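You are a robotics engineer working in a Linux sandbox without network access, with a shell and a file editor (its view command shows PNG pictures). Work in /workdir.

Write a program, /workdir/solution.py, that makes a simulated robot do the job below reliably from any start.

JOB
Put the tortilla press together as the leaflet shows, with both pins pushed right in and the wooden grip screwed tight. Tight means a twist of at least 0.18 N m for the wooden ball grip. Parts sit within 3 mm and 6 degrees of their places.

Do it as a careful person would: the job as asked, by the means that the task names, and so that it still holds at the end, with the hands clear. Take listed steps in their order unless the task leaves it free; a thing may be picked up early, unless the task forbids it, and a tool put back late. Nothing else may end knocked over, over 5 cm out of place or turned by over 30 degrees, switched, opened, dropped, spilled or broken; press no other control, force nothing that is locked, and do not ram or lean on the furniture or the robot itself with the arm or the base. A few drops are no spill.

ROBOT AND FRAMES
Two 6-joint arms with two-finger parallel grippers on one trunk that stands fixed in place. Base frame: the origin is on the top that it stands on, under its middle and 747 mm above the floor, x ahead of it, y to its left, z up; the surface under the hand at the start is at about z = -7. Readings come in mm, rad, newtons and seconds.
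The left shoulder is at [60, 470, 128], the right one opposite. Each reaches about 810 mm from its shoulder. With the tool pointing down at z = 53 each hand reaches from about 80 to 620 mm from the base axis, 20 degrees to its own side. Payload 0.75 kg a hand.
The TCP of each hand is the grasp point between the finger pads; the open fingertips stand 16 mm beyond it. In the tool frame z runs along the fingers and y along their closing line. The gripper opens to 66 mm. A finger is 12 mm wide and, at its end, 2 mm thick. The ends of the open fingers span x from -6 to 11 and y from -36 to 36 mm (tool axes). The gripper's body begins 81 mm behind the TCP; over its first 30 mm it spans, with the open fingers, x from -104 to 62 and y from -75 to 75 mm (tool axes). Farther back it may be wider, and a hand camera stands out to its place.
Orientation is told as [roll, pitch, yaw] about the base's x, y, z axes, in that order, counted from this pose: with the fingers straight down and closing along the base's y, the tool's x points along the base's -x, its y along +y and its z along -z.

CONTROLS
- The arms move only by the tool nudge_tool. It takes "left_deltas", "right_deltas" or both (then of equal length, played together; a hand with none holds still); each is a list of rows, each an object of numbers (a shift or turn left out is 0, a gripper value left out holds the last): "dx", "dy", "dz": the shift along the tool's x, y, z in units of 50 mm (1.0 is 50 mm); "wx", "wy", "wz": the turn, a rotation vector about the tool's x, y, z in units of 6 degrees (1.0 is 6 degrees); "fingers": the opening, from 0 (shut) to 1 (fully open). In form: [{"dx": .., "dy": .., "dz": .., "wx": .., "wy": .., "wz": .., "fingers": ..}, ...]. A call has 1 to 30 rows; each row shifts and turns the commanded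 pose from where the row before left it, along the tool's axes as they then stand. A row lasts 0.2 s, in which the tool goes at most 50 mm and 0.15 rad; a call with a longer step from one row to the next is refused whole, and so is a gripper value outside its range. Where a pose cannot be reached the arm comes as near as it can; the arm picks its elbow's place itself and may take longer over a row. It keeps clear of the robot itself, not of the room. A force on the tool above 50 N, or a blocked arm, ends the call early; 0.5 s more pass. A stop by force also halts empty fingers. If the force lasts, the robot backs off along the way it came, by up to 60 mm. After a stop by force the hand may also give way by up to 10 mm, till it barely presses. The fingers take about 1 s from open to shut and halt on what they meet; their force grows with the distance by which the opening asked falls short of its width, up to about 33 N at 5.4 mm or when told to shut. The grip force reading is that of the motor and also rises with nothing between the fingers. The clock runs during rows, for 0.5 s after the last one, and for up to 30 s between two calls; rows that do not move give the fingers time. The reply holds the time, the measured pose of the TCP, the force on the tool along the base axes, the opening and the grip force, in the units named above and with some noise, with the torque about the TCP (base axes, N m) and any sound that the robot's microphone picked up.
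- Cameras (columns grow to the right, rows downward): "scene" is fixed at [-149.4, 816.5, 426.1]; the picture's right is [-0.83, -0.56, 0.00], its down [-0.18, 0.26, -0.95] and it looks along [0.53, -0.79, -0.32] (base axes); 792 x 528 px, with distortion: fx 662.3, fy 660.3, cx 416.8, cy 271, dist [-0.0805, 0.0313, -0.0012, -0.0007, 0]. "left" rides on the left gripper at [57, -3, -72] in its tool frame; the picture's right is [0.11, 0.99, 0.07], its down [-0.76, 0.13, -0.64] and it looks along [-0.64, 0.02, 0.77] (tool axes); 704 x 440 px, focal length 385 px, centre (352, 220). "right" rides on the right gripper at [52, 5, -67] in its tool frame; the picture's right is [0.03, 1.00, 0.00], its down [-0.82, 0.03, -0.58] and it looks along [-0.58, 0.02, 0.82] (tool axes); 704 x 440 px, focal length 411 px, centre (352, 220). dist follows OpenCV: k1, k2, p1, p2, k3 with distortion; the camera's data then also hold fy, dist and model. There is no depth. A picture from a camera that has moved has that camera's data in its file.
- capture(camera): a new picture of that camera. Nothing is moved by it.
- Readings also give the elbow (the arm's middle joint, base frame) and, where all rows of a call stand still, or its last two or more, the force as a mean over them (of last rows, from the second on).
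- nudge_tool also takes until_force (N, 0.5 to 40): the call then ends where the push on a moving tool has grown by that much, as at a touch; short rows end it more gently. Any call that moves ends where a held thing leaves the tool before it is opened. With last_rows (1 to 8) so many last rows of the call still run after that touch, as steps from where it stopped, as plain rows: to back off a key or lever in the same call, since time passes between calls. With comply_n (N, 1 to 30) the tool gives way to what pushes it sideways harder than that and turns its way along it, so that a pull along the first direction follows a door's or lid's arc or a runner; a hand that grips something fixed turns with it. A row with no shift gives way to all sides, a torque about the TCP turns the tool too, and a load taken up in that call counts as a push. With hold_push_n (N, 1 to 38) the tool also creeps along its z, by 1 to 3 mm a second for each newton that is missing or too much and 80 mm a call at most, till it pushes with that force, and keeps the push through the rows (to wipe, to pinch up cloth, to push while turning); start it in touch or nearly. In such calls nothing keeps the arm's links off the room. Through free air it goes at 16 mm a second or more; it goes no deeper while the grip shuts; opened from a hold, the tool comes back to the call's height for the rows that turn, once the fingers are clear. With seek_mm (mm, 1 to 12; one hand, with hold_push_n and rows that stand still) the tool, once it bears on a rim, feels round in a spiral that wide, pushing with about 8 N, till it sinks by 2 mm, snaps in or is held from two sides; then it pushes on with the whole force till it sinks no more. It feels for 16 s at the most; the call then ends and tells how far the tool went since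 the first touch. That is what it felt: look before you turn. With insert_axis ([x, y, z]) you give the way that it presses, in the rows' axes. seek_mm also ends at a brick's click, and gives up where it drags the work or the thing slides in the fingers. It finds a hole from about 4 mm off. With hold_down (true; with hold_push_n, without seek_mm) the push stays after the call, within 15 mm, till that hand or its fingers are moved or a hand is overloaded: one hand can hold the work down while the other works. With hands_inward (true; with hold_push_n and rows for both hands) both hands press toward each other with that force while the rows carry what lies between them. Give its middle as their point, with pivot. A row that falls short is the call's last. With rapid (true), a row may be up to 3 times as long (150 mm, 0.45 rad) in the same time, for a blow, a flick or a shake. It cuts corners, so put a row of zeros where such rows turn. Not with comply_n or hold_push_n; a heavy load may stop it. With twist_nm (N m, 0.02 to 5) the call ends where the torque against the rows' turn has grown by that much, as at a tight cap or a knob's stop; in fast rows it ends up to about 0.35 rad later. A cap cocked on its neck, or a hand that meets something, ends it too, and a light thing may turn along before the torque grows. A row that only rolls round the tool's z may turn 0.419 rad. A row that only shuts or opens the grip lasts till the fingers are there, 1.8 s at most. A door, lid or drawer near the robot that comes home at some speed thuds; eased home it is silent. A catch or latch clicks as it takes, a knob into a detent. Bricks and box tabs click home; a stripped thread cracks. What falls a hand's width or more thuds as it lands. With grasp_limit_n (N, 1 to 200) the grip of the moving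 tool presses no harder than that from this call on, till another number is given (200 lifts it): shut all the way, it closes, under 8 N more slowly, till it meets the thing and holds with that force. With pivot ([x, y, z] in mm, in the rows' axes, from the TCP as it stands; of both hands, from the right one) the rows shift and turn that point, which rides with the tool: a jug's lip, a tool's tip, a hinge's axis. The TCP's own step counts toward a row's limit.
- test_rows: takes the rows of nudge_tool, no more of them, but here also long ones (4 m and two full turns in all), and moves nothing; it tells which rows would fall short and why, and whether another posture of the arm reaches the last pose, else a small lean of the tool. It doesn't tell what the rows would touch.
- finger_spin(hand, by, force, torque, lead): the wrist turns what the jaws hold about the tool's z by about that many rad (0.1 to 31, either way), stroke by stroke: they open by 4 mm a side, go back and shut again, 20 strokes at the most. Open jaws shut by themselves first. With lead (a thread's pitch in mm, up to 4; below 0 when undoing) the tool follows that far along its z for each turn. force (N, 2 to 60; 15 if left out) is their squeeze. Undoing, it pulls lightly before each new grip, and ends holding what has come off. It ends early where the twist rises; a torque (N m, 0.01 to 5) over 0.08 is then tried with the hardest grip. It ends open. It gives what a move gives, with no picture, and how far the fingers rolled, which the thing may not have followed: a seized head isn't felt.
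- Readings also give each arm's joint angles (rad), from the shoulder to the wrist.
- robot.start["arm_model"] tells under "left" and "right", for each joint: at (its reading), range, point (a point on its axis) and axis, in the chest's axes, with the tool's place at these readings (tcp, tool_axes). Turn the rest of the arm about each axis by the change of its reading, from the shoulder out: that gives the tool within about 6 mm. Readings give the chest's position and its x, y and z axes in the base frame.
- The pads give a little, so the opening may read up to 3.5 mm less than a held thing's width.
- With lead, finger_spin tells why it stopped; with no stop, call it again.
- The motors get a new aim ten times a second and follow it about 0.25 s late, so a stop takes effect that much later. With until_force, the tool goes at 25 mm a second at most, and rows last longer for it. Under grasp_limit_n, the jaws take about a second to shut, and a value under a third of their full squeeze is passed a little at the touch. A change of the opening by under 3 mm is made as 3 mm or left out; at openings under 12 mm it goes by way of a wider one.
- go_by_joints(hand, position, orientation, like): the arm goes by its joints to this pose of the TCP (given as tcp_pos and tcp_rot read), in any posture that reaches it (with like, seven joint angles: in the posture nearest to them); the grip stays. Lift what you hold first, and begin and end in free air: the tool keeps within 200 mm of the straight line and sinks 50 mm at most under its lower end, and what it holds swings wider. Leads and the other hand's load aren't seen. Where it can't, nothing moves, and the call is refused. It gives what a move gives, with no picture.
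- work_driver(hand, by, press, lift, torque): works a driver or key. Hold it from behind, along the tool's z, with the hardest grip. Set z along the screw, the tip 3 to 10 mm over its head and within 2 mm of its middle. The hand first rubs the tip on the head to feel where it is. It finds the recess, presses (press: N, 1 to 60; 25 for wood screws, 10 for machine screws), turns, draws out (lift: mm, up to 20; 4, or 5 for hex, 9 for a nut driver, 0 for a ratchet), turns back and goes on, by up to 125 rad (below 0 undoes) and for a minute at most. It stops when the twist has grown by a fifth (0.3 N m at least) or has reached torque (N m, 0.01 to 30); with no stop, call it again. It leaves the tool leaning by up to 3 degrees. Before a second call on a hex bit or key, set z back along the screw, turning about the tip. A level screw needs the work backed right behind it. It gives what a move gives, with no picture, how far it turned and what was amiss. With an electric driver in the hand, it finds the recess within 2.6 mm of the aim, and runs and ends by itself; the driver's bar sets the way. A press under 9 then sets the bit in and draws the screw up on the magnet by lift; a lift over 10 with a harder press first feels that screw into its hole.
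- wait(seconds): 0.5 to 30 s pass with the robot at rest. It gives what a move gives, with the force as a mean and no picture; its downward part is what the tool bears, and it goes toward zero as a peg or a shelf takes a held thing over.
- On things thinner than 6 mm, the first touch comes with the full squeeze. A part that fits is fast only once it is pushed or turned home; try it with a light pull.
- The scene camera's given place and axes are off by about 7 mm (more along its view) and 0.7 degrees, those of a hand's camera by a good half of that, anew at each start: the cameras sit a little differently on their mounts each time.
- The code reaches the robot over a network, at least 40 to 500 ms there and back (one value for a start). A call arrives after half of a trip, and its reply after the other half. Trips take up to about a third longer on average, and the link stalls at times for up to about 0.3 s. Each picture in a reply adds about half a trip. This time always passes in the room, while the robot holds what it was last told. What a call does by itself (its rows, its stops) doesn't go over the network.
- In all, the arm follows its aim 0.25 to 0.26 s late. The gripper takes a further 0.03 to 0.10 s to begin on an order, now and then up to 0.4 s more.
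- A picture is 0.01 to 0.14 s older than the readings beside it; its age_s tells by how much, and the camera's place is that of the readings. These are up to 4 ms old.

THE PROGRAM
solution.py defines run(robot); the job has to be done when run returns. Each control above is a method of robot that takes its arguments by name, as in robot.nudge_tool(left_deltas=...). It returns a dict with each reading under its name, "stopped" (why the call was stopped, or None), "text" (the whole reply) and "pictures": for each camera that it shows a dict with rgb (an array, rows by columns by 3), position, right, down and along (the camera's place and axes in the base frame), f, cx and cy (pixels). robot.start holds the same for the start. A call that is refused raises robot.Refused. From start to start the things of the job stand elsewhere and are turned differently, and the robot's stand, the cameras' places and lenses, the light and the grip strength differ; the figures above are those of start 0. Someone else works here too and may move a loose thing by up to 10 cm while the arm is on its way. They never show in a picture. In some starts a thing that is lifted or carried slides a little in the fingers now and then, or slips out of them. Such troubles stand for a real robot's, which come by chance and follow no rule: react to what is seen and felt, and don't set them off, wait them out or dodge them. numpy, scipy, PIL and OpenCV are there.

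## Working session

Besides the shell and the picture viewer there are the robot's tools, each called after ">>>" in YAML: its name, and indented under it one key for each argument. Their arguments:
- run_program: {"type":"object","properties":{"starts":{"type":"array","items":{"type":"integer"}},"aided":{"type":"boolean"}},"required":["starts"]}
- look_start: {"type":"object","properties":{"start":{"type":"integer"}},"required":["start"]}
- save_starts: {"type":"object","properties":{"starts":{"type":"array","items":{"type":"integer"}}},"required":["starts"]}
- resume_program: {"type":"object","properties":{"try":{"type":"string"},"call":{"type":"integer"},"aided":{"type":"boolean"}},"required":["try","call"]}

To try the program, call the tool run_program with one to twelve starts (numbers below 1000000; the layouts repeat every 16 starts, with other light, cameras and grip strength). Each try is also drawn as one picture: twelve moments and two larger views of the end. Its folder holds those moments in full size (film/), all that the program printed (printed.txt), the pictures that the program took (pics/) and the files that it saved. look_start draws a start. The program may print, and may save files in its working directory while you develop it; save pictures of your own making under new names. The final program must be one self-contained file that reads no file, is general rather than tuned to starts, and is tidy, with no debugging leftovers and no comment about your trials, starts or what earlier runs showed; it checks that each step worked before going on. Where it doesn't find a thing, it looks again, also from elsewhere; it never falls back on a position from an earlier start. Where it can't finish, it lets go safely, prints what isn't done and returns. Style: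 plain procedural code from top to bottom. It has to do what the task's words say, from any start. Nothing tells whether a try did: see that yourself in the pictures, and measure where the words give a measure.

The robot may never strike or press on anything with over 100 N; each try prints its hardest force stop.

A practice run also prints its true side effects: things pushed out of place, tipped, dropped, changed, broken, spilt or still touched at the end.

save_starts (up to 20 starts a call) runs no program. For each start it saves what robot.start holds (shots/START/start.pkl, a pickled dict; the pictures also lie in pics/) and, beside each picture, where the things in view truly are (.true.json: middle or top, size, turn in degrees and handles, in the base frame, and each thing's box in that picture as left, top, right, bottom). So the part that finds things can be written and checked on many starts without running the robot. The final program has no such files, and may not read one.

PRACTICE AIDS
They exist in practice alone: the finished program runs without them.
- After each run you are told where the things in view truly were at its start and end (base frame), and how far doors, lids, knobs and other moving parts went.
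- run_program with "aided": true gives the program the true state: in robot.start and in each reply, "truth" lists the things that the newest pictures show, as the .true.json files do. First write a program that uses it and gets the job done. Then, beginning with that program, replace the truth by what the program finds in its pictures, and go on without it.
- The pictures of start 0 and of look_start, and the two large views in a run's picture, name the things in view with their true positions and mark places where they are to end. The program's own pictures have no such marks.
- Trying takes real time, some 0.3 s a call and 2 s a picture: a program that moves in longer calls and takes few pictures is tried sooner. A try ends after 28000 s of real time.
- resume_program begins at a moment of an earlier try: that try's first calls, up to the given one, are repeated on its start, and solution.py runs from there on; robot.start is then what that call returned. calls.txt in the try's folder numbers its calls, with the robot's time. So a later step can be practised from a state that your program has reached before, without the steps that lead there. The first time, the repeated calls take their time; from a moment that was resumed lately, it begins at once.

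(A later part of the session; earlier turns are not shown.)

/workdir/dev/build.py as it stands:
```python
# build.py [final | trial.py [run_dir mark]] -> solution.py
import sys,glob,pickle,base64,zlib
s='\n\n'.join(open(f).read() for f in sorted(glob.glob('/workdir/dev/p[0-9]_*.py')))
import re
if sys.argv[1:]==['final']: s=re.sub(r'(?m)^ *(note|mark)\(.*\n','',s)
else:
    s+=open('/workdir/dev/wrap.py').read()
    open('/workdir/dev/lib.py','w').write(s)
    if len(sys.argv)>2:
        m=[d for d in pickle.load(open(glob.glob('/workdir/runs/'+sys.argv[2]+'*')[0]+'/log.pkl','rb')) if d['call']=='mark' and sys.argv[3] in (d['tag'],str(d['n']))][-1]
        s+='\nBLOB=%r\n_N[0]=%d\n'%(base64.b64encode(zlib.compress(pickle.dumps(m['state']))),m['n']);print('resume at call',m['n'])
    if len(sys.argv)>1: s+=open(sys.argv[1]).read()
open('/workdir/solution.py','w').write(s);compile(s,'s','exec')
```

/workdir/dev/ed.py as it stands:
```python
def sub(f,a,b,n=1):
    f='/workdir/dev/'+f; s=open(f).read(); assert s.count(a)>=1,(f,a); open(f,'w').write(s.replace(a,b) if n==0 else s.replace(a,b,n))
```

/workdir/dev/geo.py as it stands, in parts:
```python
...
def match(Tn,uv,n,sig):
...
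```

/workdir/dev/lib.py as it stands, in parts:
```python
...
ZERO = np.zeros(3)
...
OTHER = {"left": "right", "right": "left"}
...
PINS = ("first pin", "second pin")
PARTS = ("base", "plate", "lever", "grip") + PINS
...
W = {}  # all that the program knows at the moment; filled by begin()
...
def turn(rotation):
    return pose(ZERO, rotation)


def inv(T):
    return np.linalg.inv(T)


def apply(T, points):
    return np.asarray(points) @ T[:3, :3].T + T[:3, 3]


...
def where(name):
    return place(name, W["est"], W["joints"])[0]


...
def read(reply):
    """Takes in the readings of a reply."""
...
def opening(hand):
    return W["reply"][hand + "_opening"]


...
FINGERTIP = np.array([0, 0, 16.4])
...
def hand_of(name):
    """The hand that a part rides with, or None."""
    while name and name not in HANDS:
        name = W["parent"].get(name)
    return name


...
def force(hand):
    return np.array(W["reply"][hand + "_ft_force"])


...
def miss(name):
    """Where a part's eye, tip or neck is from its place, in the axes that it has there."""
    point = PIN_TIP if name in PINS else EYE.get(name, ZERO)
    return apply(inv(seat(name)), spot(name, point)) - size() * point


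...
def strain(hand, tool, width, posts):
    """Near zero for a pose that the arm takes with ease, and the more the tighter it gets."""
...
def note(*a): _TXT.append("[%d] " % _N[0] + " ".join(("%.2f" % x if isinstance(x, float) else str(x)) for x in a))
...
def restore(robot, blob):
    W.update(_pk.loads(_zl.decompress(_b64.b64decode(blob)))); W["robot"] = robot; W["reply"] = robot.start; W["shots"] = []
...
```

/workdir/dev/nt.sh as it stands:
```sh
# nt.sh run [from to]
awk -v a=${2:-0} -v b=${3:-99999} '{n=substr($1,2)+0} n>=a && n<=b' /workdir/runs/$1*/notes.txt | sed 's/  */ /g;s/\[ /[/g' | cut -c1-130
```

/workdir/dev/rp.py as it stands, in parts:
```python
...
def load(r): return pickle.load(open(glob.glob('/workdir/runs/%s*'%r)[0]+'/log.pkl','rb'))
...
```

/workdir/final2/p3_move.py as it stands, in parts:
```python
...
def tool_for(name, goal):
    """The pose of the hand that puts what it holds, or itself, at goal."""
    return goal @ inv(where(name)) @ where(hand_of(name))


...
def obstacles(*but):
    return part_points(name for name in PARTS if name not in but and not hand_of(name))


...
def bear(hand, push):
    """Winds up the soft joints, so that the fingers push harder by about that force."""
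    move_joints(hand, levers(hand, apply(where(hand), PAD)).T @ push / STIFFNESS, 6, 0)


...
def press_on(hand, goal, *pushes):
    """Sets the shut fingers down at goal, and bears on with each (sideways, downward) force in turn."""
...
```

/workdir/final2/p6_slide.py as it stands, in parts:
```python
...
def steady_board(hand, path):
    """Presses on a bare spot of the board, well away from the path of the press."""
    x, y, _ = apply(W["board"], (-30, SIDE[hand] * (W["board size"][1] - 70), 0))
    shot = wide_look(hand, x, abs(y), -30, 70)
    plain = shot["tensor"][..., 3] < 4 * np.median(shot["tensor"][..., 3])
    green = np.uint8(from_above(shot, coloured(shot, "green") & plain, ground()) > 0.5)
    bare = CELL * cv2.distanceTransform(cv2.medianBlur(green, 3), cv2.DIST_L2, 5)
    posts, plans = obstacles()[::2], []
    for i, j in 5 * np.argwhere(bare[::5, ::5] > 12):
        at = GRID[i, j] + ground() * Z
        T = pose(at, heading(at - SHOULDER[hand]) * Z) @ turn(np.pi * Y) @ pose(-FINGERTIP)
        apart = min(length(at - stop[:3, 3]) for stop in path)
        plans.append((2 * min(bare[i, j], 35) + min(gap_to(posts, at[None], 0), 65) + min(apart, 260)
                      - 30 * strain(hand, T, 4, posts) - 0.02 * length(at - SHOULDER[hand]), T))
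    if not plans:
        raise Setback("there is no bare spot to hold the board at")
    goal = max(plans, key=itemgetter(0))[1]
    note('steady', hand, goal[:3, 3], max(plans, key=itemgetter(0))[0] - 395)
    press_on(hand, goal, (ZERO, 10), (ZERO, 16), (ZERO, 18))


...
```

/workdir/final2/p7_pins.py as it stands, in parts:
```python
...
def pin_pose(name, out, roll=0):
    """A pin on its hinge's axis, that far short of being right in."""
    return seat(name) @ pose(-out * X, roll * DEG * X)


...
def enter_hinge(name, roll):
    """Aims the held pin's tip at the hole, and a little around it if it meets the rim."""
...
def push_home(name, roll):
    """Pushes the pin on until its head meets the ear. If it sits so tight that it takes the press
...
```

```bash
cd /workdir/dev; python3 build.py final; sh nt.sh 055_start329 | head -150
```

```text
[22] located base True [1.2 -0.3 -0.3] [-0. -0. 1.] [0.42, 0.33]
[27] located base True [-1.5 1.1 0.8] [0. -0. 1.] [0.34, 0.35]
[27] == base known t=63
[31] located plate True [2.6 -7. 0.9] [0. 0. 1.] [0.41, 0.49]
[40] located lever True [3.5 5.5 1.9] [0. -0. 1.] [0.44, 0.52, 0.38, 0.37]
[40] slide [279.2 -58.8 -92.9] ('right', -93, 8, array([289.2, -38.8]), -118)
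[43] steady left [220. 305. 23.3] -5.21
[51] pressing [0.7 0.6 1.2] [-0.9 -0.7 15.2]
[59] closed on base 1.80 [0.2 -1. 0.4]
[78] located base True [-0.1 -1.7 -0. ] [0. -0. 1.] [0.43, 0.37]
[84] located base True [-0.4 0.4 0.1] [0. -0. 1.] [0.35, 0.34]
[84] slid [290. -40.1 -118.8]
[88] located plate True [-0.3 0.6 -0.6] [-0. 0. 1.] [0.41, 0.5]
[97] closed on plate 0.60 [0.9 0.7 0.7]
[98] ! stopped in row 5 (left hand): the held thing left the tool; the commanded pose is now the measured one
[98] == setback t=212
[110] located base True [0.5 -0.3 -0. ] [0. -0. 1.] [0.43, 0.35]
[110] == base known t=232
[116] located plate True [-3.3 3.6 -32.3] [0. 0. 1.] [0.45, 0.48]
[126] closed on plate 0.90 [0.1 -0.2 0.3]
[128] == plate held t=263
[134] not seen 134 base 0.00
[137] not seen 137 base 0.00
[143] not seen 143 base 0.00
[143] between [1.6 0.9 11.4]
[151] lies plate 33 [0.3 0.6 0.5] [-0.1 0. 0.1]
[151] == plate t=291
[156] located first pin True [1.5 10.7 -3.2] [-0. 0. 1.] [0.33, 0.33]
[167] closed on first pin -1.30 [0.3 -1.6 -0. ]
[169] == first pin held t=324
[188] entered [2.9 0.9 1.1]
[190] push [-40.2 0.3 1.1] 7 [293.1 -39.4 -117.7]
[192] push [-39.8 0.3 1.1] 8 [294. -38.3 -117.1]
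[194] push [-38.4 0.3 0.2] 7 [294.2 -37.3 -116.5]
[196] push [-38. 0. 0.3] 7 [295.4 -35.3 -114.9]
[196] hold down [-34.5 43.3 29.6] 17
[204] pressing [2.1 0.5 -2.3] [4.4 0.6 35.7]
[207] push [-36.9 0.1 0.4] 8 [295.3 -35.3 -114.3]
[209] push [-34.4 0.1 0.3] 11 [295.4 -35.2 -114.3]
[211] push [-32.6 0.1 0.3] 16 [295.1 -35.1 -114.3]
[213] push [-32.5 0. 0.3] 20 [295.1 -35. -114.2]
[215] push [-32.6 0.1 0.2] 17 [295.3 -35. -113.9]
[217] push [-32.6 0.1 0.3] 22 [295.7 -34.8 -113.8]
[219] push [-32.4 -0. 0.3] 22 [296.2 -34.2 -113.2]
[221] push [-32. -0.3 0.3] 24 [296.9 -33.9 -111.9]
[224] drawn [-53.9 -1.4 -4.3] [3.6 3.5 -0.5]
[226] == setback t=395
[245] located base True [-1.5 0.3 0. ] [-0. -0. 1.] [0.33, 0.21]
[245] == base known t=433
[251] located plate True [-5.3 -2.4 0.6] [-0. 0. 1.] [0.4, 0.37]
[261] closed on plate 0.60 [0.1 -0.8 0.8]
[263] == plate held t=464
[269] not seen 269 base 0.00
[272] not seen 272 base 0.00
[276] not seen 276 base 0.00
[276] between [0.1 -0.4 11.8]
[285] lies plate 35 [-0.7 -0.8 0.8] [0.2 -0.2 0.5]
[285] == plate t=489
[291] located first pin True [-2. 1.5 -0.7] [0.2 0. 1. ] [0.25, 0.32]
[300] closed on first pin -1.30 [1.1 -0.1 0.5]
[302] == first pin held t=523
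[319] entered [2.1 0.3 1.2]
[329] entered [3.8 0. 1.4]
[331] push [-39.6 -0.2 1.4] 5 [300.8 -35.2 -114.5]
[333] push [-38.7 -0.1 0.3] 8 [300.9 -35. -113.9]
[333] hold down [-34.5 43.4 29.6] 14
[343] pressing [3.9 -1. -3.5] [7.5 -4.9 38.3]
[346] push [-36.6 -0.1 0.3] 10 [301.1 -34.6 -113.4]
[348] push [-33.1 0.1 0.3] 12 [301.1 -34.5 -113.4]
[350] push [-33.2 0. 0.4] 18 [300.9 -34.8 -113.3]
[352] push [-33.6 0.1 0.3] 19 [301.3 -34.7 -113.2]
[354] push [-33.4 -0. 0.2] 21 [301.1 -35. -113.1]
[356] push [-32.9 -0.3 0.2] 19 [302.6 -35.8 -111.1]
[359] drawn [-52.3 0.4 -1.5] [2.4 3. -1.2]
[361] == setback t=595
[380] located base True [-3.1 0.2 0.1] [-0. -0. 1.] [0.36, 0.25]
[380] == base known t=632
[384] located plate True [-2.6 3.1 -0.5] [-0. 0. 1.] [0.45, 0.42]
[393] closed on plate 0.60 [-0.3 1.2 1. ]
[394] ! stopped in row 5 (right hand): the held thing left the tool; the commanded pose is now the measured one
[394] == setback t=657
[406] located base True [0.8 -1.6 0. ] [-0. -0. 1.] [0.29, 0.22]
[406] == base known t=679
[412] located plate True [-0.8 -4. -28.4] [-0. 0. 1.] [0.48, 0.38]
[421] closed on plate 0.60 [-0.6 0.2 -0.1]
[423] == plate held t=710
[429] not seen 429 base 0.00
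[432] not seen 432 base 0.00
[439] not seen 439 base 0.00
[439] between [-0.2 -0.2 8.7]
[445] lies plate 36 [-0.4 0.4 0.8] [0.1 -0.1 0.1]
[445] == plate t=736
[451] located first pin True [-2.1 0.7 0.2] [0.2 0. 1. ] [0.26, 0.35]
[464] closed on first pin -1.00 [1.6 0.5 0.9]
[466] == first pin held t=774
[483] entered [4. 0.3 1.1]
[485] push [-40. 0.1 0.8] 8 [302.6 -36.9 -112.1]
[487] push [-39.4 0. 0.9] 8 [303.1 -36.1 -111.2]
[487] hold down [-34.5 43.4 29.6] 22
[493] pressing [-2.8 0.1 -0.3] [4.8 0.8 37.5]
[496] push [-36.9 0.2 0.2] 10 [303.5 -36.1 -111.2]
[498] push [-33.5 -0.1 0.2] 9 [303.2 -36. -111.2]
[500] push [-30.8 0.2 0.1] 13 [303.5 -35.9 -111. ]
[502] push [-26.8 0.3 0.1] 11 [303.4 -35.8 -111.1]
[504] push [-21.4 0.1 0.1] 11 [303.3 -36. -111.1]
[506] push [-16.8 0.1 0.1] 12 [303.5 -35.7 -111.1]
[508] push [-11.1 0. 0.1] 11 [303.3 -36.2 -111. ]
[510] push [-4.4 0. 0. ] 11 [303.6 -35.9 -111.1]
[512] push [-0.7 -0. -0.6] 16 [303.5 -36. -110.8]
[514] push [-0.4 -0. -0.4] 14 [303.4 -35.9 -110.8]
[516] push [-0.5 -0. -0.4] 19 [303.6 -35.9 -110.7]
[525] checked first pin [-0.4 0.2 0.5]
[525] == first pin t=847
[533] located lever True [0.4 0. -0.9] [0. -0. 1.] [0.41, 0.5, 0.36, 0.4]
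[542] closed on lever 0.80 [-0.2 0.3 -0.3]
[544] == lever held t=896
[549] not seen 549 plate 0.14
[552] not seen 552 plate 0.12
[559] between [-0.7 -1. 9. ]
[567] set down [-1.2 -1.3 3.8] [1. 1.6 0.4]
[568] at stop [-0.7 -2.5 4.2] [3.1 -3.7 -1.4]
[573] lies lever 14 [-0.5 0.6 0.4] [0. 1.5 0.9]
[573] == lever t=934
[579] located second pin True [7.3 3.6 -2.7] [-0. -0. 1.] [0.26, 0.4]
[590] closed on second pin -1.40 [-0.7 0.6 1.2]
[592] == second pin held t=972
[610] entered [3.3 0. 1.1]
[612] push [-40.5 0.1 0.5] 8 [305.2 -32.8 -112.1]
[614] push [-40.1 0.1 0.7] 9 [305.4 -31.6 -113.1]
[614] hold down [-34.5 -43.4 29.6] 14
[622] pressing [-2.5 1.9 -0.9] [0.6 6.1 38.1]
[625] push [-38.6 -0. 0.2] 11 [305.6 -31.7 -113.3]
[627] push [-36.2 0.2 0.2] 10 [305.4 -31.8 -113.4]
[629] push [-33. 0.1 0.2] 13 [305.4 -31.4 -113.3]
[631] push [-29.3 0.2 0.1] 14 [305.4 -31.9 -113.5]
[633] push [-24.4 0.2 -0. ] 13 [305.4 -31.6 -113.4]
[635] push [-19.2 0. 0.1] 13 [305.3 -31.8 -113.3]
[637] push [-11.4 0.2 0.2] 14 [304.9 -31.9 -113.3]
[639] push [-5.2 0.1 0.2] 14 [305.1 -31.8 -113.3]
[641] push [-0.3 0.1 -0.1] 16 [305.3 -31.6 -113.3]
[643] push [-0. -0.1 -0.2] 23 [305.3 -31.6 -113.4]
[654] checked second pin [-0.2 0. 0.4]
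[654] == second pin t=1053
[658] located base True [-0.9 0.4 0.1] [-0. -0. 1.] [0.32, 0.34]
[658] lies lever 26 [0.1 -0.4 0.1] [-0.2 1.8 0.9]
[658] lies plate 39 [0.7 0.4 0.5] [-0.1 0.2 1.1]
[664] located grip True [21.7 -21.6 2.6] [0. -0. 1.] [0.45, 0.48]
[664] slide [305. -32.2 -113.6] ('right', 63, 8, array([275. , 17.8]), -84)
[666] steady left [232.5 305. 22. ] -5.37
[674] pressing [1.2 -0.1 1.5] [-3.3 2.7 20.3]
```

```bash
cd /workdir/dev; sh nt.sh 055_start345 | grep -v "push\|feed" | head -120
```

```text
[22] located base True [1.6 -3.8 0.6] [-0. -0. 1.] [0.46, 0.35]
[27] located base True [-0.3 1.7 0.6] [-0. -0. 1.] [0.32, 0.32]
[27] == base known t=65
[31] located plate True [0.4 -2.3 2.2] [0. -0. 1.] [0.4, 0.48]
[40] located lever True [-5.6 4.7 2.6] [0. -0. 1.] [0.49, 0.56, 0.42, 0.44]
[40] slide [271. -62. -93.5] ('right', -93, 8, array([251., -32.]), -113)
[43] steady left [232.5 305. 23.8] -5.37
[51] pressing [1.3 0.1 1.4] [-1.3 1.5 14.9]
[61] closed on base 1.80 [0.9 -1.1 0.4]
[80] located base True [-1.2 0.1 -0.1] [-0. -0. 1.] [0.44, 0.39]
[86] located base True [0.2 -1.1 0.1] [0. -0. 1.] [0.34, 0.33]
[86] slid [247.7 -33.5 -113.3]
[90] located plate True [0.1 -0.2 0.1] [-0. -0. 1.] [0.4, 0.48]
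[99] closed on plate 0.50 [-1.2 0.3 0.9]
[101] == plate held t=215
[102] ! stopped in row 4 (left hand): the held thing left the tool; the commanded pose is now the measured one
[102] == setback t=218
[113] located base True [0.4 -0.4 -0.1] [0. -0. 1.] [0.42, 0.39]
[113] == base known t=238
[119] located plate True [-2.7 4.5 -87.2] [0. -0. 1.] [0.46, 0.45]
[123] located plate True [1.3 -0.8 -0.8] [-0. 0. 1.] [0.4, 0.47]
[133] closed on plate 0.80 [-0.5 0.7 0.5]
[134] ! stopped in row 5 (left hand): the held thing left the tool; the commanded pose is now the measured one
[134] == setback t=278
[147] located base True [0.4 0.3 0. ] [0. -0. 1.] [0.33, 0.33]
[147] == base known t=301
[151] located plate True [-3.9 3.2 -30.6] [0. -0. 1.] [0.44, 0.46]
[162] closed on plate 0.50 [1.1 0.8 0. ]
[164] == plate held t=326
[170] not seen 170 base 0.00
[173] not seen 173 base 0.00
[182] not seen 182 base 0.00
[182] between [0.2 -0.8 9.4]
[189] lies plate 33 [0.6 -0.1 0.6] [-0.1 -0. 0.4]
[189] == plate t=357
[194] located first pin True [-16.7 6.5 2. ] [0. -0. 1.] [0.31, 0.39]
[206] closed on first pin -1.30 [0.7 -1.7 0.9]
[208] == first pin held t=392
[228] entered [3.1 -0.2 0.9]
[232] hold down [-34.5 43.4 29.6] 23
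[239] pressing [-3.2 1.1 -0.9] [4.6 -1.4 34.6]
[269] checked first pin [-0.3 0.1 0.4]
[269] == first pin t=475
[277] located lever True [2.2 0.7 -0.2] [0. -0. 1.] [0.43, 0.56, 0.45, 0.46]
[277] slide [253.3 -30.9 -110.5] ('left', -93, 8, array([223.3, -40.9]), -91)
[279] steady right [270. -382.5 22.7] -5.18
[287] pressing [1. -0.3 0.8] [-3.2 -3. 15.7]
[298] closed on base 1.50 [-0.1 -0.4 -0.6]
[317] located base True [1. 0.1 0.1] [-0. -0. 1.] [0.31, 0.29]
[323] located base True [-0.7 -0.1 0.1] [-0. -0. 1.] [0.37, 0.32]
[323] lies plate 50 [0.5 0.1 0.3] [0.1 -0.1 0.5]
[323] slid [221.1 -41.7 -90.4]
[331] located lever True [0.8 0.2 0.2] [0. -0. 1.] [0.46, 0.54, 0.41, 0.44]
[340] closed on lever 0.70 [-0.7 -0.6 -0.2]
[342] == lever held t=641
[356] between [-0.4 -1.3 9.6]
[360] set down [0. -1.5 2.8] [-0.2 0.4 -1.6]
[361] at stop [0.3 -1.8 2.7] [4.6 1.3 -2.1]
[366] lies lever 23 [0.4 -0.8 0.4] [0.2 1.4 0.2]
[366] == lever t=675
[372] located second pin True [-4.9 1.7 -1.1] [-0. -0. 1.] [0.25, 0.4]
[383] closed on second pin -1.10 [-0.3 -0.3 1.3]
[385] == second pin held t=713
[403] entered [3.6 -0.2 1.3]
[411] hold down [-34.5 -43.4 29.6] 25
[421] pressing [-3.3 2.2 -0.8] [-5.4 4.4 37.5]
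[451] checked second pin [-0.3 -0. 0.2]
[451] == second pin t=798
[457] located base True [0.4 -0.7 0. ] [0. -0. 1.] [0.31, 0.25]
[457] lies lever 24 [0.1 -0.5 -0.1] [0.1 -1.8 -0.4]
[457] lies plate 29 [-0.6 -0. 1. ] [0.2 0.3 3.8]
[461] located grip True [-0.2 -16.9 -3.6] [0. -0. 1.] [0.44, 0.45]
[461] slide [223.9 -35.2 -94.6] ('right', 67, 8, array([223.9, -15.2]), -85)
[463] steady left [220. 305. 22.5] -5.23
[471] pressing [-0.3 -0.3 1.5] [-0.6 2.2 19.3]
[481] closed on lever 0.90 [-0.1 0.4 -0.9]
[501] located base True [0.8 -2.6 0.2] [0. -0. 1.] [0.31, 0.26]
[507] located base True [-0. -0.8 0.1] [0. -0. 1.] [0.26, 0.24]
[507] lies lever 25 [0.2 -0.1 -0. ] [-0.4 -1.9 4.9]
[507] lies plate 27 [0.1 -0. 1. ] [0.3 0.2 3.4]
[507] slid [229.6 -19.6 -84.9]
[511] located grip True [0.1 -0.5 0.7] [0. -0. 1.] [0.45, 0.42]
[521] closed on grip -1.10 [-0.4 0. -0.3]
[523] == grip held t=934
[527] not seen 527 base 0.18
[533] not seen 533 base 0.15
[544] not seen 544 base 0.18
[544] on stud [0.3 -1.8 10.2] [1.7 -1.4] [-0.7 0.1 31.6]
[551] not seen 551 base 0.16
[566] not seen 566 base 0.18
[566] on stud [-0.6 -0.2 3.2] [0.1 0.7] [-1. 0.2 31.7]
[566] == on stud t=982
[571] stroke True [-0.6 0.1 3. ] [233.8 -18.2 -84.7]
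[584] stroke True [-0.5 0.3 2.4] [234.1 -18.2 -84.8]
[590] stroke True [-0.6 0.6 1.2] [234.4 -18.2 -84.6]
[595] stroke True [-0.5 0.8 0.3] [234.6 -18.3 -84.6]
[605] twist 17 0.08 0.08
[611] ! stopped in row 1 (left hand): the held thing left the tool; the commanded pose is now the measured one
[612] twist 24 -0.01 0.08
[615] not seen 615 base 0.04
[615] not seen 615 lever 0.12
[615] not seen 615 grip 0.10
[616] not seen 616 base 0.00
[616] not seen 616 lever 0.10
[616] not seen 616 grip 0.06
[616] == setback t=1082
[628] not seen 626 base 0.06
[628] not seen 628 base 0.06
[628] located base True [22.9 -0.6 0.2] [-0. 0. 1.] [0.23, 0.35]
[628] lies lever 25 [0.2 0.8 -0. ] [-0.1 -0. -4.8]
[628] lies plate 29 [-0.2 -0. 0.3] [-0. -0.3 3.6]
[628] == base known t=1109
[632] located base True [-0.3 -0.3 0.1] [-0. 0. 1.] [0.31, 0.36]
[632] lies lever 23 [-0.1 0.4 0.1] [-0.1 -0. -5. ]
[632] lies plate 27 [0.1 -0.2 0.4] [-0. -0.2 3.5]
[636] located grip True [1.6 0.6 -1.4] [0. 0. 1.] [0.47, 0.36]
[645] closed on grip -1.10 [-0.5 -1.3 0.1]
[646] == grip held t=1146
[646] == on stud t=1146
[648] ! stopped in row 2 (right hand): the torque grew by the amount asked; the commanded pose is now the measured one
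```

```bash
cd /workdir/dev; grep -n '"pressing"' p*.py; python3 rp.py 2.5 055_start329:188,196,205,213,221,338,344,350,356,487,494,500
```

```text
(no output)
```

View /tmp/m.png

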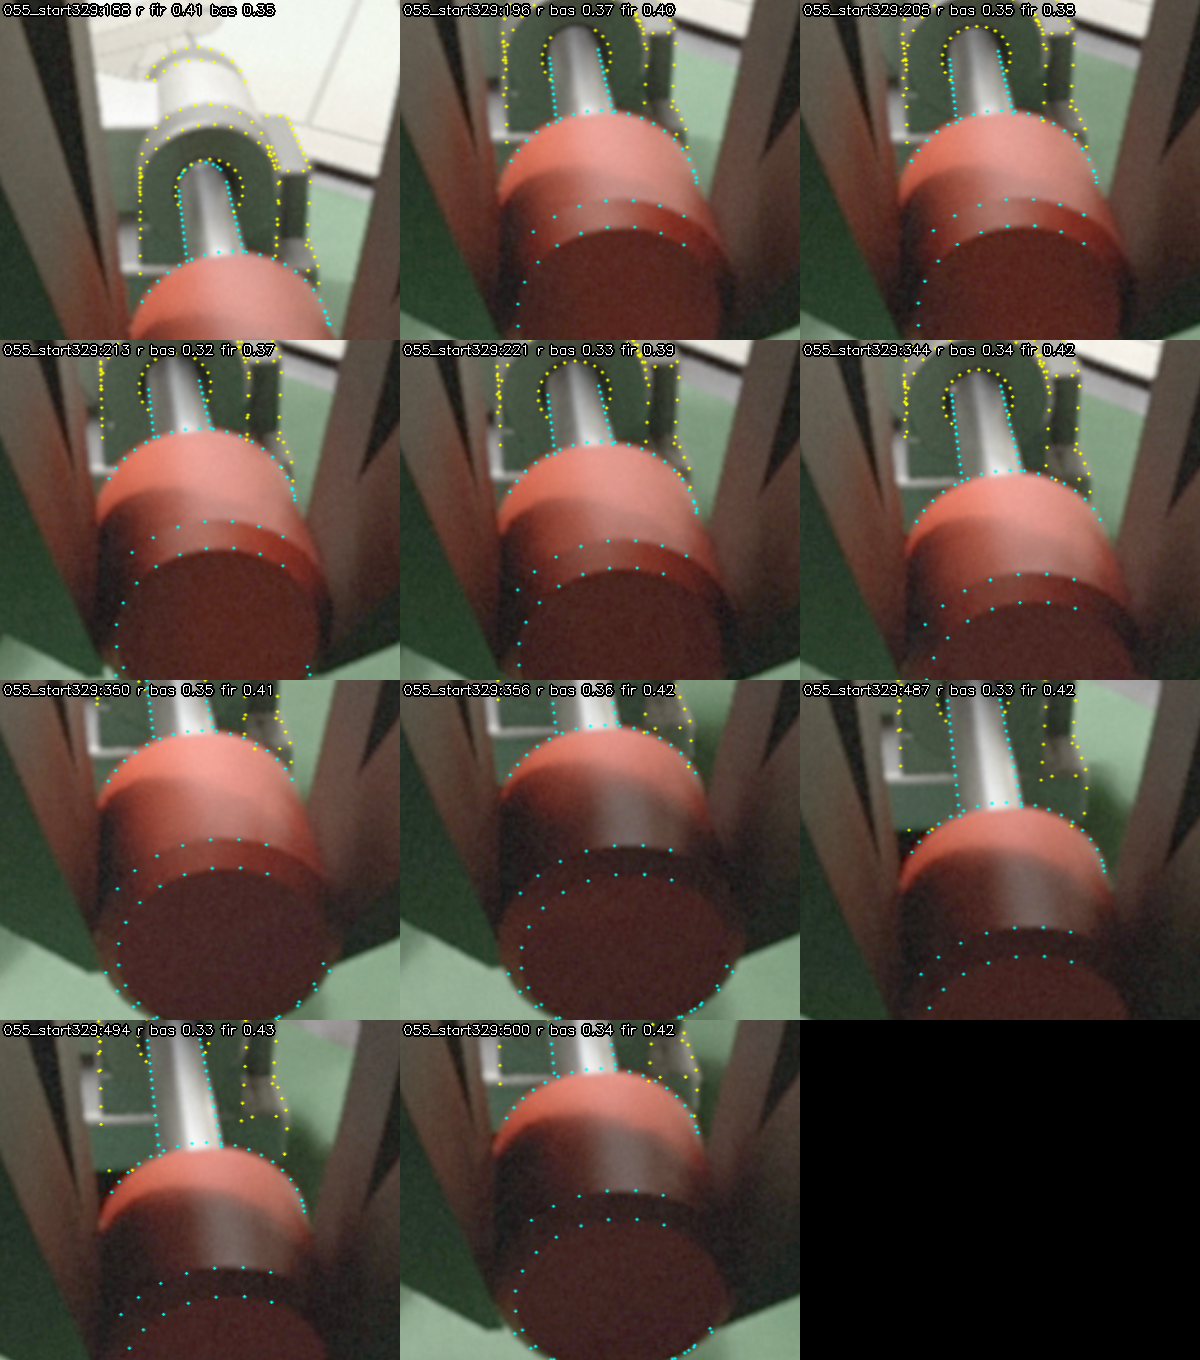

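```bash
cd /workdir/dev; grep -n "pressing" p*.py; python3 rp.py 1 055_start329:196,205,333,344,487,494
```

```text
p3_move.py:223:    note('pressing', apply(inv(goal) @ where(hand), FINGERTIP) - FINGERTIP, force(hand))
```

View /tmp/m.png

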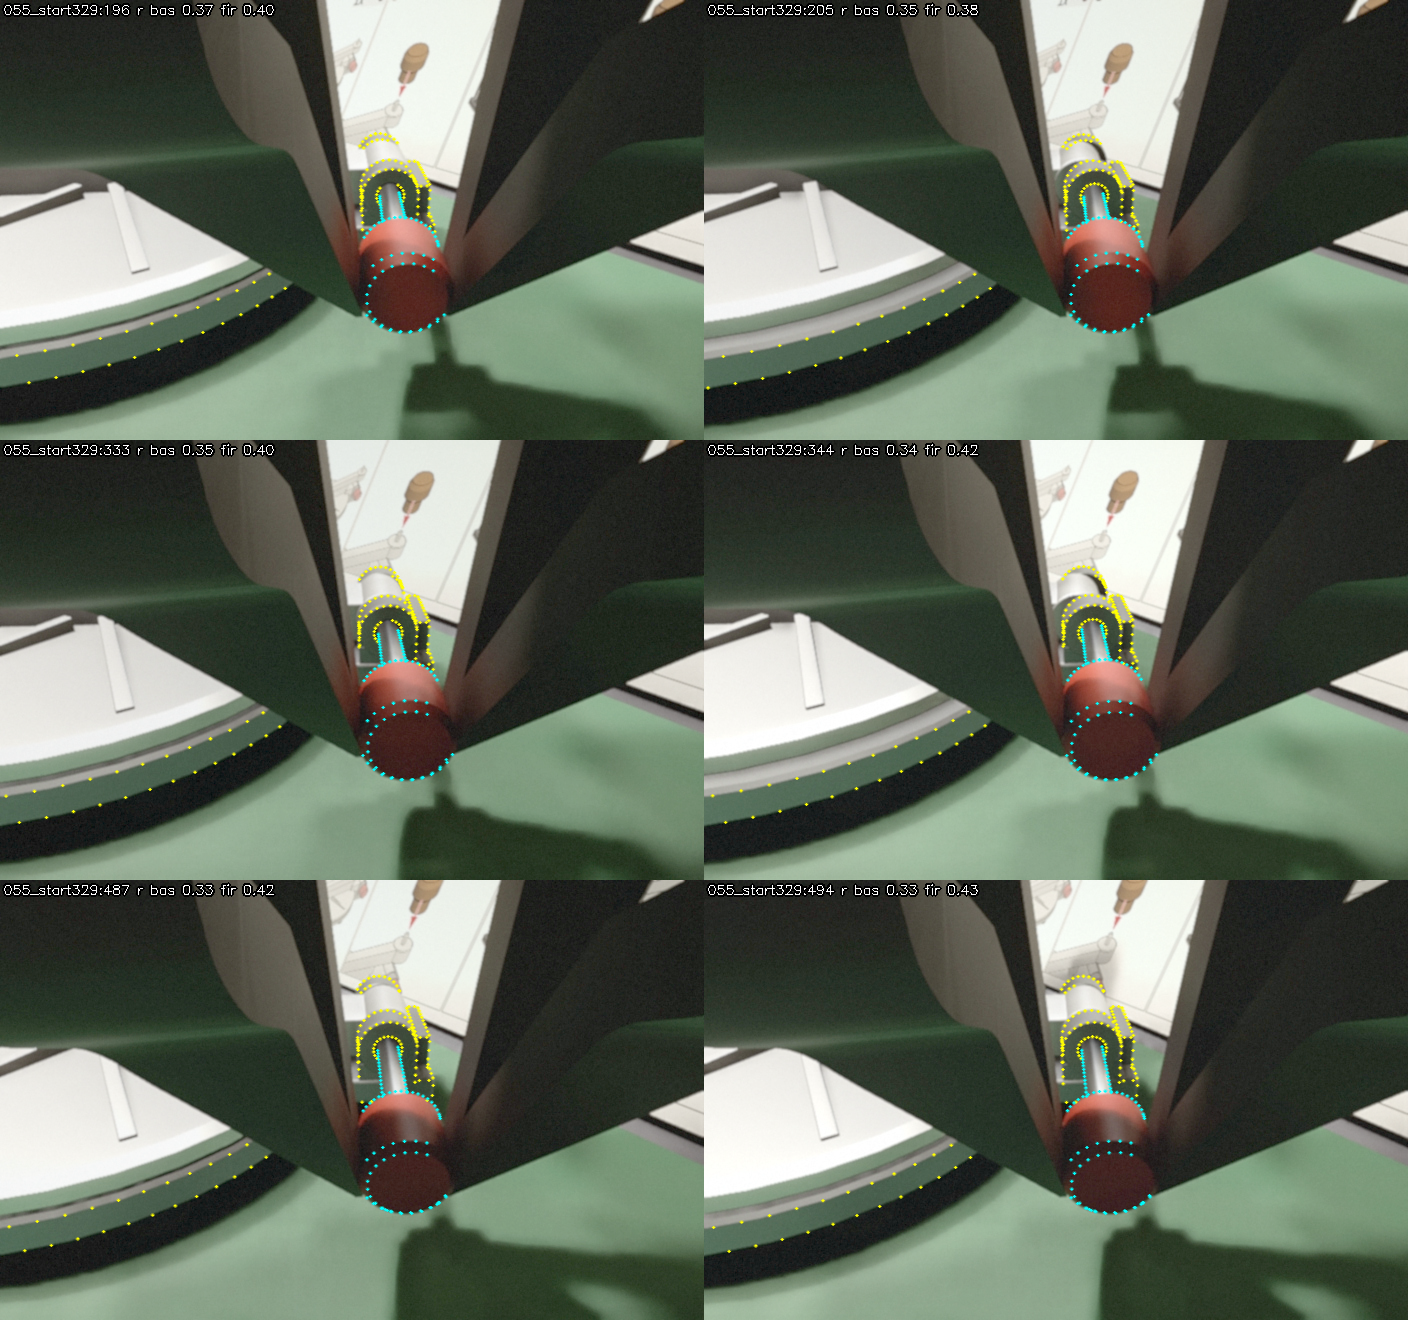

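```bash
cd /workdir/dev; cat > o_hd.py <<'EOF'
from rp import *
L=load(sys.argv[1])
for a in sys.argv[2:]:
    lo,hi=map(int,a.split('-'))
    d0=[d for d in L if d['call']=='capture' and d['n']<=lo][-1]; W.update(_cp.deepcopy(d0['state']))
    B=inv(where('base'))
    for d in L:
        if lo<d['n']<=hi and d['call']=='nudge_tool':
            read(d); T=B@where('left')
            print(d['n'],len(list(d['kw'].values())[0]),apply(T,FINGERTIP),'z',T[:3,2]*10,'F',B[:3,:3]@force('left'),'open',opening('left'),np.round(W['joints']['left'],2).tolist())
    print()
EOF
python3 o_hd.py 055_start329 196-204 333-343 487-493 614-622
```

```text
197 2 [-390.4 -191.4  144.5] z [  0.4   0.1 -10. ] F [-0.1  3.1  1.6] open 3.2 [-0.28, -0.36, 2.13, -0.02, 1.39, -0.23]
198 16 [-45.1  43.8  33. ] z [ 2.9  4.7 -8.3] F [-2.2 -4.5  0.5] open 3.2 [-1.05, 0.46, 1.63, 0.05, 0.48, 0.01]
199 4 [-40.2  45.7  36.3] z [ 2.9  4.8 -8.3] F [-2.6 -3.4 -0. ] open 3.2 [-1.06, 0.46, 1.62, 0.05, 0.48, 0.02]
200 2 [-37.7  44.1  35.5] z [ 3.   4.8 -8.3] F [0.7 1.1 2.5] open 3.2 [-1.06, 0.46, 1.62, 0.06, 0.48, 0.01]
201 4 [-37.9  44.   30.8] z [ 2.9  4.8 -8.3] F [-1.   0.2  2.9] open 3.2 [-1.06, 0.47, 1.62, 0.06, 0.47, 0.02]
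202 7 [-39.3  42.9  30.5] z [ 2.9  4.7 -8.3] F [ 1.2  0.1 16.9] open 3.5 [-1.06, 0.47, 1.62, 0.06, 0.49, 0.01]
203 7 [-39.8  40.8  30.2] z [ 2.8  4.6 -8.4] F [ 0.7  1.3 31.9] open 3.2 [-1.06, 0.47, 1.62, 0.06, 0.5, 0.01]
204 6 [-40.   40.1  30.3] z [ 2.8  4.6 -8.4] F [-2.5  3.6 35.7] open 3.2 [-1.06, 0.46, 1.62, 0.06, 0.51, 0.01]

334 2 [-395.3 -181.7  146.3] z [  0.3   0.2 -10. ] F [-0.4  3.7  1.4] open 3.8 [-0.28, -0.37, 2.12, -0.01, 1.39, -0.23]
335 17 [-39.8  42.9  33.2] z [ 3.   4.7 -8.3] F [-2.4 -4.2  0.3] open 3.8 [-1.05, 0.46, 1.63, 0.05, 0.48, 0.01]
336 3 [-36.2  46.9  35.3] z [ 3.1  4.7 -8.3] F [-3.9 -3.3  0.6] open 3.8 [-1.05, 0.46, 1.61, 0.05, 0.48, 0.01]
337 2 [-34.3  44.2  33.1] z [ 3.1  4.7 -8.3] F [ 2.5  4.7 -0.3] open 3.8 [-1.06, 0.47, 1.62, 0.07, 0.48, -0.0]
338 2 [-34.4  43.8  32.9] z [ 3.1  4.7 -8.3] F [ 2.2  4.8 -2. ] open 3.8 [-1.06, 0.47, 1.62, 0.07, 0.48, -0.0]
339 2 [-34.7  43.7  34.3] z [ 3.1  4.7 -8.3] F [ 2.3  5.8 -2.5] open 3.8 [-1.06, 0.46, 1.62, 0.07, 0.48, -0.0]
340 4 [-34.2  41.7  33.1] z [ 3.1  4.7 -8.3] F [-0.7 -1.3  0.3] open 3.8 [-1.06, 0.46, 1.62, 0.05, 0.48, 0.01]
341 8 [-36.5  40.2  30.4] z [ 3.   4.5 -8.4] F [ 1.7 -1.6 16. ] open 4.1 [-1.06, 0.47, 1.62, 0.06, 0.5, 0.0]
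342 7 [-37.2  38.8  30.1] z [ 2.9  4.5 -8.5] F [ 5.6  3.9 30.5] open 3.8 [-1.06, 0.46, 1.62, 0.05, 0.51, 0.01]
343 6 [-37.3  38.2  30.2] z [ 2.9  4.4 -8.5] F [ 1.3  8.7 38.3] open 3.8 [-1.06, 0.46, 1.62, 0.05, 0.52, 0.01]

488 2 [-401.1 -172.1  148.4] z [  0.2   0.2 -10. ] F [0.7 2.1 0.7] open 4.6 [-0.29, -0.39, 2.13, -0.0, 1.4, -0.25]
489 20 [-35.5  43.7  35.5] z [ 5.5  3.6 -7.6] F [-2.5 -3.4  2. ] open 4.6 [-0.94, 0.46, 1.67, -0.7, 0.46, 1.05]
490 4 [-33.9  44.9  32. ] z [ 5.5  3.6 -7.6] F [-2.5 -1.9  1.5] open 4.6 [-0.94, 0.47, 1.67, -0.71, 0.46, 1.07]
491 7 [-33.7  45.   31.9] z [ 5.5  3.5 -7.6] F [ 1.4 -3.4 17.1] open 4.6 [-0.94, 0.47, 1.67, -0.72, 0.46, 1.07]
492 5 [-34.4  44.8  31.8] z [ 5.5  3.5 -7.6] F [ 2.7  0.8 30.6] open 4.6 [-0.93, 0.47, 1.67, -0.73, 0.47, 1.08]
493 6 [-34.6  44.1  31.7] z [ 5.6  3.4 -7.6] F [-2.6  4.  37.5] open 4.6 [-0.93, 0.47, 1.67, -0.73, 0.47, 1.07]

615 2 [-394.3 -167.7  141.1] z [  0.5  -0.  -10. ] F [-0.1  3.7  1.3] open 3.5 [-0.28, -0.35, 2.13, -0.03, 1.38, -0.22]
616 24 [-43.1 -42.6  33.5] z [ 6.4  0.9 -7.6] F [-2.9 -3.3  1.4] open 3.5 [-0.91, 0.35, 1.86, -0.92, 0.71, 1.62]
617 3 [-37.6 -40.   35.1] z [ 6.5  0.9 -7.6] F [-2.1 -4.3  1.4] open 3.5 [-0.91, 0.36, 1.85, -0.93, 0.7, 1.63]
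618 2 [-37.7 -41.6  33.6] z [ 6.5  0.9 -7.6] F [ 2.   3.6 -1.4] open 3.5 [-0.91, 0.36, 1.86, -0.93, 0.7, 1.64]
619 3 [-36.1 -42.2  32.1] z [ 6.5  0.9 -7.6] F [-0.6 -1.3  2.5] open 3.5 [-0.92, 0.36, 1.86, -0.94, 0.7, 1.65]
620 5 [-35.9 -41.2  32. ] z [ 6.5  0.9 -7.6] F [-0.6 -4.5 17.8] open 3.2 [-0.92, 0.37, 1.85, -0.94, 0.69, 1.63]
621 4 [-35.9 -40.9  32. ] z [ 6.5  0.9 -7.6] F [-1.  -4.1 27.2] open 3.2 [-0.92, 0.37, 1.86, -0.94, 0.69, 1.63]
622 6 [-35.6 -40.8  31.9] z [ 6.5  1.  -7.6] F [-5.9 -1.8 38.1] open 3.2 [-0.92, 0.36, 1.86, -0.95, 0.69, 1.64]
```

```bash
cd /workdir/dev; cat > o_hd2.py <<'EOF'
from rp import *
import re
for run in sorted(sum([glob.glob('/workdir/runs/%s*'%a) for a in sys.argv[1:]],[])):
    if not os.path.exists(run+'/notes.txt'): continue
    N=[(int(re.match(r'\[(\d+)\]',l).group(1)),l) for l in open(run+'/notes.txt') if l.startswith('[')]
    idx=[i for i,(n,l) in enumerate(N) if 'hold down' in l]
    if not idx: continue
    L=pickle.load(open(run+'/log.pkl','rb'))
    for i in idx:
        lo=N[i][0]; nx=[n for n,l in N[i:] if 'pressing' in l]
        if not nx: continue
        hi=nx[0]
        out=[l.split('] ',1)[1].strip()[:22] for n,l in N[i:] if 'checked' in l or 'drawn' in l or 'setback' in l][:1]
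        d0=[d for d in L if d['call']=='capture' and d['n']<=lo][-1]; W.update(_cp.deepcopy(d0['state']))
        pin=[n for n,_ in W['held'].values()][0]; hand=OTHER[hand_of(pin)]
        if pin!='first pin': continue
        depth=miss(pin)[0]
        B=inv(where('base')); P=[];F=[]
        for d in L:
            if lo<d['n']<=hi and d['call']=='nudge_tool':
                read(d); T=B@where(hand); P.append(apply(T,FINGERTIP));F.append(B[:3,:3]@force(hand))
        print(run[-12:],'%.0f'%depth,'z',np.round(T[:2,2]*10,1),'q5 %.2f'%W['joints'][hand][4],'creep',(P[-1]-P[-3])[:2],(P[-1]-P[-4])[:2],'Fy',np.array(F[-3:])[:,1],out)
EOF
python3 o_hd2.py 046 047 048 049 050 052 055 | sed 's/  */ /g'
```

```text
046_start120 -34 z [0.3 6.6] q5 0.54 creep [1.3 0.3] [1.6 0.8] Fy [-5.5 -8.6 -3.4] ['checked first pin [-0.']
046_start121 -37 z [5.4 3.6] q5 0.48 creep [ 0.3 -3. ] [ 0.5 -2.9] Fy [-2.1 -0.7 4.6] ['checked first pin [-7.']
046_start121 -3 z [5.8 3. ] q5 0.45 creep [-0.3 -0.4] [-0. 0.1] Fy [-3.4 3.2 6.1] ['checked first pin [-0.']
046_start123 -2 z [4.7 2.9] q5 0.53 creep [0.2 0.2] [0.1 0.2] Fy [-9.1 -4.2 0.2] ['checked first pin [-0.']
046_start125 -37 z [0.1 6.7] q5 0.55 creep [ 0.4 -0.1] [1.2 1. ] Fy [-6.7 -6.6 -5.1] ['checked first pin [-0.']
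046_start127 -14 z [1.8 6.4] q5 0.54 creep [0.2 0.4] [0.2 1.4] Fy [-5.4 -8.3 -8.6] ['checked first pin [-0.']
046_start131 -41 z [3.9 3.8] q5 0.54 creep [ 0.6 -1.2] [ 1. -1.1] Fy [-4.3 2. 8.7] ['checked first pin [-0.']
046_start172 -42 z [0.7 6.6] q5 0.53 creep [1.3 0.8] [1.7 1.5] Fy [-6.6 -8.4 -1.5] ['checked first pin [-1.']
046_start188 -41 z [1.3 6.5] q5 0.53 creep [0.2 0.2] [0.7 1. ] Fy [-7.6 -6.5 -7.2] ['checked first pin [-1.']
048_start129 -38 z [5.5 3.4] q5 0.50 creep [0.6 0.2] [0.7 0.7] Fy [-10.6 -9.7 -6.2] ['checked first pin [-0.']
048_start133 -37 z [6.4 1.3] q5 0.52 creep [-0.2 0.1] [1. 2.1] Fy [-5.8 -3.8 -1.6] ['checked first pin [-0.']
048_start134 -39 z [5.8 2.9] q5 0.48 creep [0.5 0.2] [0.9 0.6] Fy [-4.1 -4. -3.6] ['checked first pin [-0.']
048_start135 -44 z [5.9 2.7] q5 0.51 creep [0.7 0.1] [0.9 0.1] Fy [-5.8 -5.1 -1.1] ['checked first pin [-0.']
048_start137 -37 z [5.3 3.8] q5 0.46 creep [ 0.6 -2.5] [ 0.4 -1.9] Fy [-0.5 -0.2 4.9] ['drawn [-52.2 -0.5 1']
048_start137 -37 z [6.4 1.2] q5 0.53 creep [-0.1 0.1] [-0. 0.5] Fy [-6.8 -7.4 -4.5] ['checked first pin [-0.']
048_start139 -43 z [4.4 4.8] q5 0.50 creep [0.1 0.5] [0.3 1.8] Fy [-6.6 -7.7 -3.4] ['checked first pin [-0.']
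052_start313 -26 z [5.3 3.8] q5 0.46 creep [-0.5 -0.8] [-0.2 -0.4] Fy [-3.4 -0.9 2.6] ['checked first pin [-0.']
052_start315 -40 z [6.3 1.9] q5 0.50 creep [0.1 0.5] [0.2 2. ] Fy [-5.5 -9.7 -8.4] ['== setback t=596']
052_start315 -14 z [6.4 1.6] q5 0.50 creep [-0.2 1.3] [0. 2.9] Fy [-8. -8.9 -9.2] ['checked first pin [-0.']
052_start316 -40 z [0.7 6.6] q5 0.54 creep [0.8 0.7] [1.2 1.2] Fy [-6.3 -6.1 -4.4] ['checked first pin [-1.']
052_start317 1 z [0.3 6.7] q5 0.54 creep [ 0.2 -0. ] [0.5 0.1] Fy [-8.2 -5.4 -8.4] ['checked first pin [-0.']
052_start322 -40 z [0.9 6.6] q5 0.56 creep [-0.2 0.1] [-0.1 0.4] Fy [-4.1 -4.2 -7.8] ['checked first pin [-0.']
052_start323 -3 z [5.4 3.7] q5 0.56 creep [0.5 0.1] [0.5 0.2] Fy [-7.6 -2.8 -2.2] ['checked first pin [-1.']
055_start328 2 z [5.9 2.9] q5 0.54 creep [-0.4 0.1] [-0.3 0.2] Fy [-9.3 -6.8 -5.3] ['checked first pin [-0.']
055_start329 -33 z [2.8 4.6] q5 0.51 creep [-0.7 -2.9] [-2.1 -3.9] Fy [0.1 1.3 3.6] ['drawn [-53.9 -1.4 -4']
055_start329 -38 z [2.9 4.4] q5 0.52 creep [-0.8 -2. ] [-3.1 -3.5] Fy [-1.6 3.9 8.7] ['drawn [-52.3 0.4 -1']
055_start329 -37 z [5.6 3.4] q5 0.47 creep [-0.9 -1. ] [-0.7 -0.8] Fy [-3.4 0.8 4. ] ['checked first pin [-0.']
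055_start345 -39 z [5.8 3. ] q5 0.44 creep [-0.4 -0. ] [0.2 0.4] Fy [-6.3 -0.7 4.7] ['checked first pin [-0.']
055_start360 -39 z [0.2 6.6] q5 0.56 creep [-0.2 0. ] [-0.1 0.1] Fy [-10.6 -10. -12.5] ['checked first pin [-0.']
```

```bash
cd /workdir/dev; cat t_go.py; cat t_pin.py; sed -n 212,226p p3_move.py; grep -n "press_on" p*.py
```

```text
def trial(robot):
    global begin
    def begin(robot):
        restore(robot, BLOB); clear_hands()
    _run(robot)

def enter(name, roll, smooth):
    hand, free, tip = hand_of(name), size() * (PIN_TIP[0] - PIN_SHOULDER), size() * PIN_TIP
    mouth = pin_pose(name, free) @ pose(tip)
    normal = unit(np.cross(*levers(hand, mouth[:3, 3], SMOOTH_JOINTS).T))
    ahead = unit(mouth[:3, 0] - Z * (mouth[:3, 0] @ normal) / normal[2])
    if smooth: mouth[:3, :3] = np.c_[ahead, np.cross(normal, ahead), normal]
    at = lambda d: mouth @ pose(d * X - tip)
    n0 = _N[0]
    settle(name, at(-6), tip, (2.5, 2.5, 1.5))
    watch(name)
    trace = []
    ok = settle(name, at(-6), tip, (3, 3, 0.6))
    trace.append(apply(inv(mouth), spot(name, PIN_TIP)))
    n1 = _N[0]
    J = SMOOTH_JOINTS if smooth else BIG_JOINTS
    settle(name, at(-3), tip, (1.2, 0.7, 9 if smooth else 0.8), 6, J)
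    trace.append(apply(inv(mouth), spot(name, PIN_TIP)))
    for i in range(3):
        settle(name, at(trace[-1][0] + 4), tip, (0.5, 0.5, 9 if smooth else 0.8), 1, J)
        trace.append(apply(inv(mouth), spot(name, PIN_TIP)))
        if trace[-1][0] > 2.5: break
    watch(name, 0.8, 0.03)
    print(smooth, n0, n1 - n0, _N[0] - n1, trace[1], trace[-1], '->', tip_miss(name) - free * X, base_state() / [1, 1, DEG], round(where(name)[2, 0] / DEG, 1))


def fo(h): return where('base')[:3, :3].T @ W['reply'][h + '_ft_force']



def rel():
    t, b, p = truth("first pin"), truth("base"), truth("plate"); B = inv(pose(b["centre"], b["yaw"] * DEG * Z))
    return apply(B, t["centre"]) - [54.7, 97, -2.6], apply(B, p["centre"])[:2] - [0, 13.5]
def trial(robot):
    restore(robot, BLOB)
    name = [p for p in PINS if hand_of(p)][0]
    hand, free, tip = hand_of(name), size() * (PIN_TIP[0] - PIN_SHOULDER), size() * PIN_TIP
    roll = 0
    at = spot("base", (-38, 40, 26.5))
    goal = pose(at, (heading(at - SHOULDER["left"]) - 30 * DEG) * Z) @ turn(138 * DEG * Y) @ pose((0, 0, -16.4))
    fingers("left", 14)
    print(room_for("left", goal, 14))
    travel("left", raised(goal, 12))
    settle("left", raised(goal, 1), 16 * Z, (3, 3, 3), 3)
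    tipl = lambda: apply(inv(where("base")) @ where("left"), 16.4 * Z)
    print(tipl(), fo("left"))
    for _ in range(2):
        bear("left", -30 * Z)
        print(tipl(), fo("left"))
    watch(name, 1.2, 0.03)
    mark("held down")
    for k in range(16):
        move(name, pin_pose(name, tip_miss(name)[0] - 4, roll), 3)
        watch(name, 1.2, 0.03)
        print(_N[0], tip_miss(name) - free * X, base_state() / [1, 1, DEG], fo(hand), *rel())
        if tip_miss(name)[0] < 1.5: break
    nudge(hand, [{"fingers": float(np.clip(width / 66, 0, 1))}, {}], **options)


def press_on(hand, goal, *pushes):
    """Sets the shut fingers down at goal, and bears on with each (sideways, downward) force in turn."""
    fingers(hand, 4)
    travel(hand, raised(goal, 15))
    settle(hand, raised(goal, 6), FINGERTIP, 2.5, 4)
    settle(hand, raised(goal, -3), FINGERTIP, (4, 4, 2), 1)
    for sideways, down in pushes:
        bear(hand, sideways - (down - force(hand)[2]) * Z)
    note('pressing', apply(inv(goal) @ where(hand), FINGERTIP) - FINGERTIP, force(hand))


def view_pose(hand, target, bearing, dip, distance):
p3_move.py:215:def press_on(hand, goal, *pushes):
p6_slide.py:122:    press_on(hand, goal, (ZERO, 10), (ZERO, 16), (ZERO, 18))
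p7_pins.py:67:    press_on(hand, goal, (3 * y, 18), (x, 30), (4 * x, newtons))
```

```bash
cd /workdir/dev; python3 - <<'EOF'
from ed import sub
sub('p3_move.py','''def press_on(hand, goal, *pushes):
    """Sets the shut fingers down at goal, and bears on with each (sideways, downward) force in turn."""
''','''def touch_down(hand, goal):
    """Sets the shut fingers down at goal."""
''')
sub('p3_move.py','''    for sideways, down in pushes:
        bear(hand, sideways - (down - force(hand)[2]) * Z)
    note('pressing', apply(inv(goal) @ where(hand), FINGERTIP) - FINGERTIP, force(hand))
''','''

def press_down(hand, newtons, sideways=ZERO):
    bear(hand, sideways - (newtons - force(hand)[2]) * Z)
''')
sub('p6_slide.py','''    goal = max(plans, key=itemgetter(0))[1]
''','''    goal = max(plans, key=itemgetter(0))[1]
''')
sub('p6_slide.py','''    press_on(hand, goal, (ZERO, 10), (ZERO, 16), (ZERO, 18))
''','''    touch_down(hand, goal)
    for newtons in (10, 16, 18):
        press_down(hand, newtons)
''')
sub('p7_pins.py','''    press_on(hand, goal, (3 * y, 18), (x, 30), (4 * x, newtons))
''','''    touch_down(hand, goal)
    press_down(hand, 18, 3 * y)
    for down, against in ((30, 1), (newtons, 4)):
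        press_down(hand, down, against * x + np.clip(force(hand) @ y + 5, 0, 6) * y)
    note('pressing', apply(inv(goal) @ where(hand), FINGERTIP) - FINGERTIP, force(hand))
''')
EOF
cat > t_hd.py <<'EOF'

def trial(robot):
    restore(robot, BLOB)
    name = [p for p in PINS if hand_of(p)][0]; hand = hand_of(name)
    roll = min((0, 15, -15, 30, -30), key=lambda roll: abs(roll) / 40 + strain(
        hand, tool_for(name, pin_pose(name, 0, roll)), 17, obstacles(*PARTS)))
    enter_hinge(name, roll)
    print(push_home(name, roll))
EOF
python3 build.py t_hd.py 055_start329 169; python3 build.py t_hd.py 055_start329 169 >/dev/null
```

```text
resume at call 169
```

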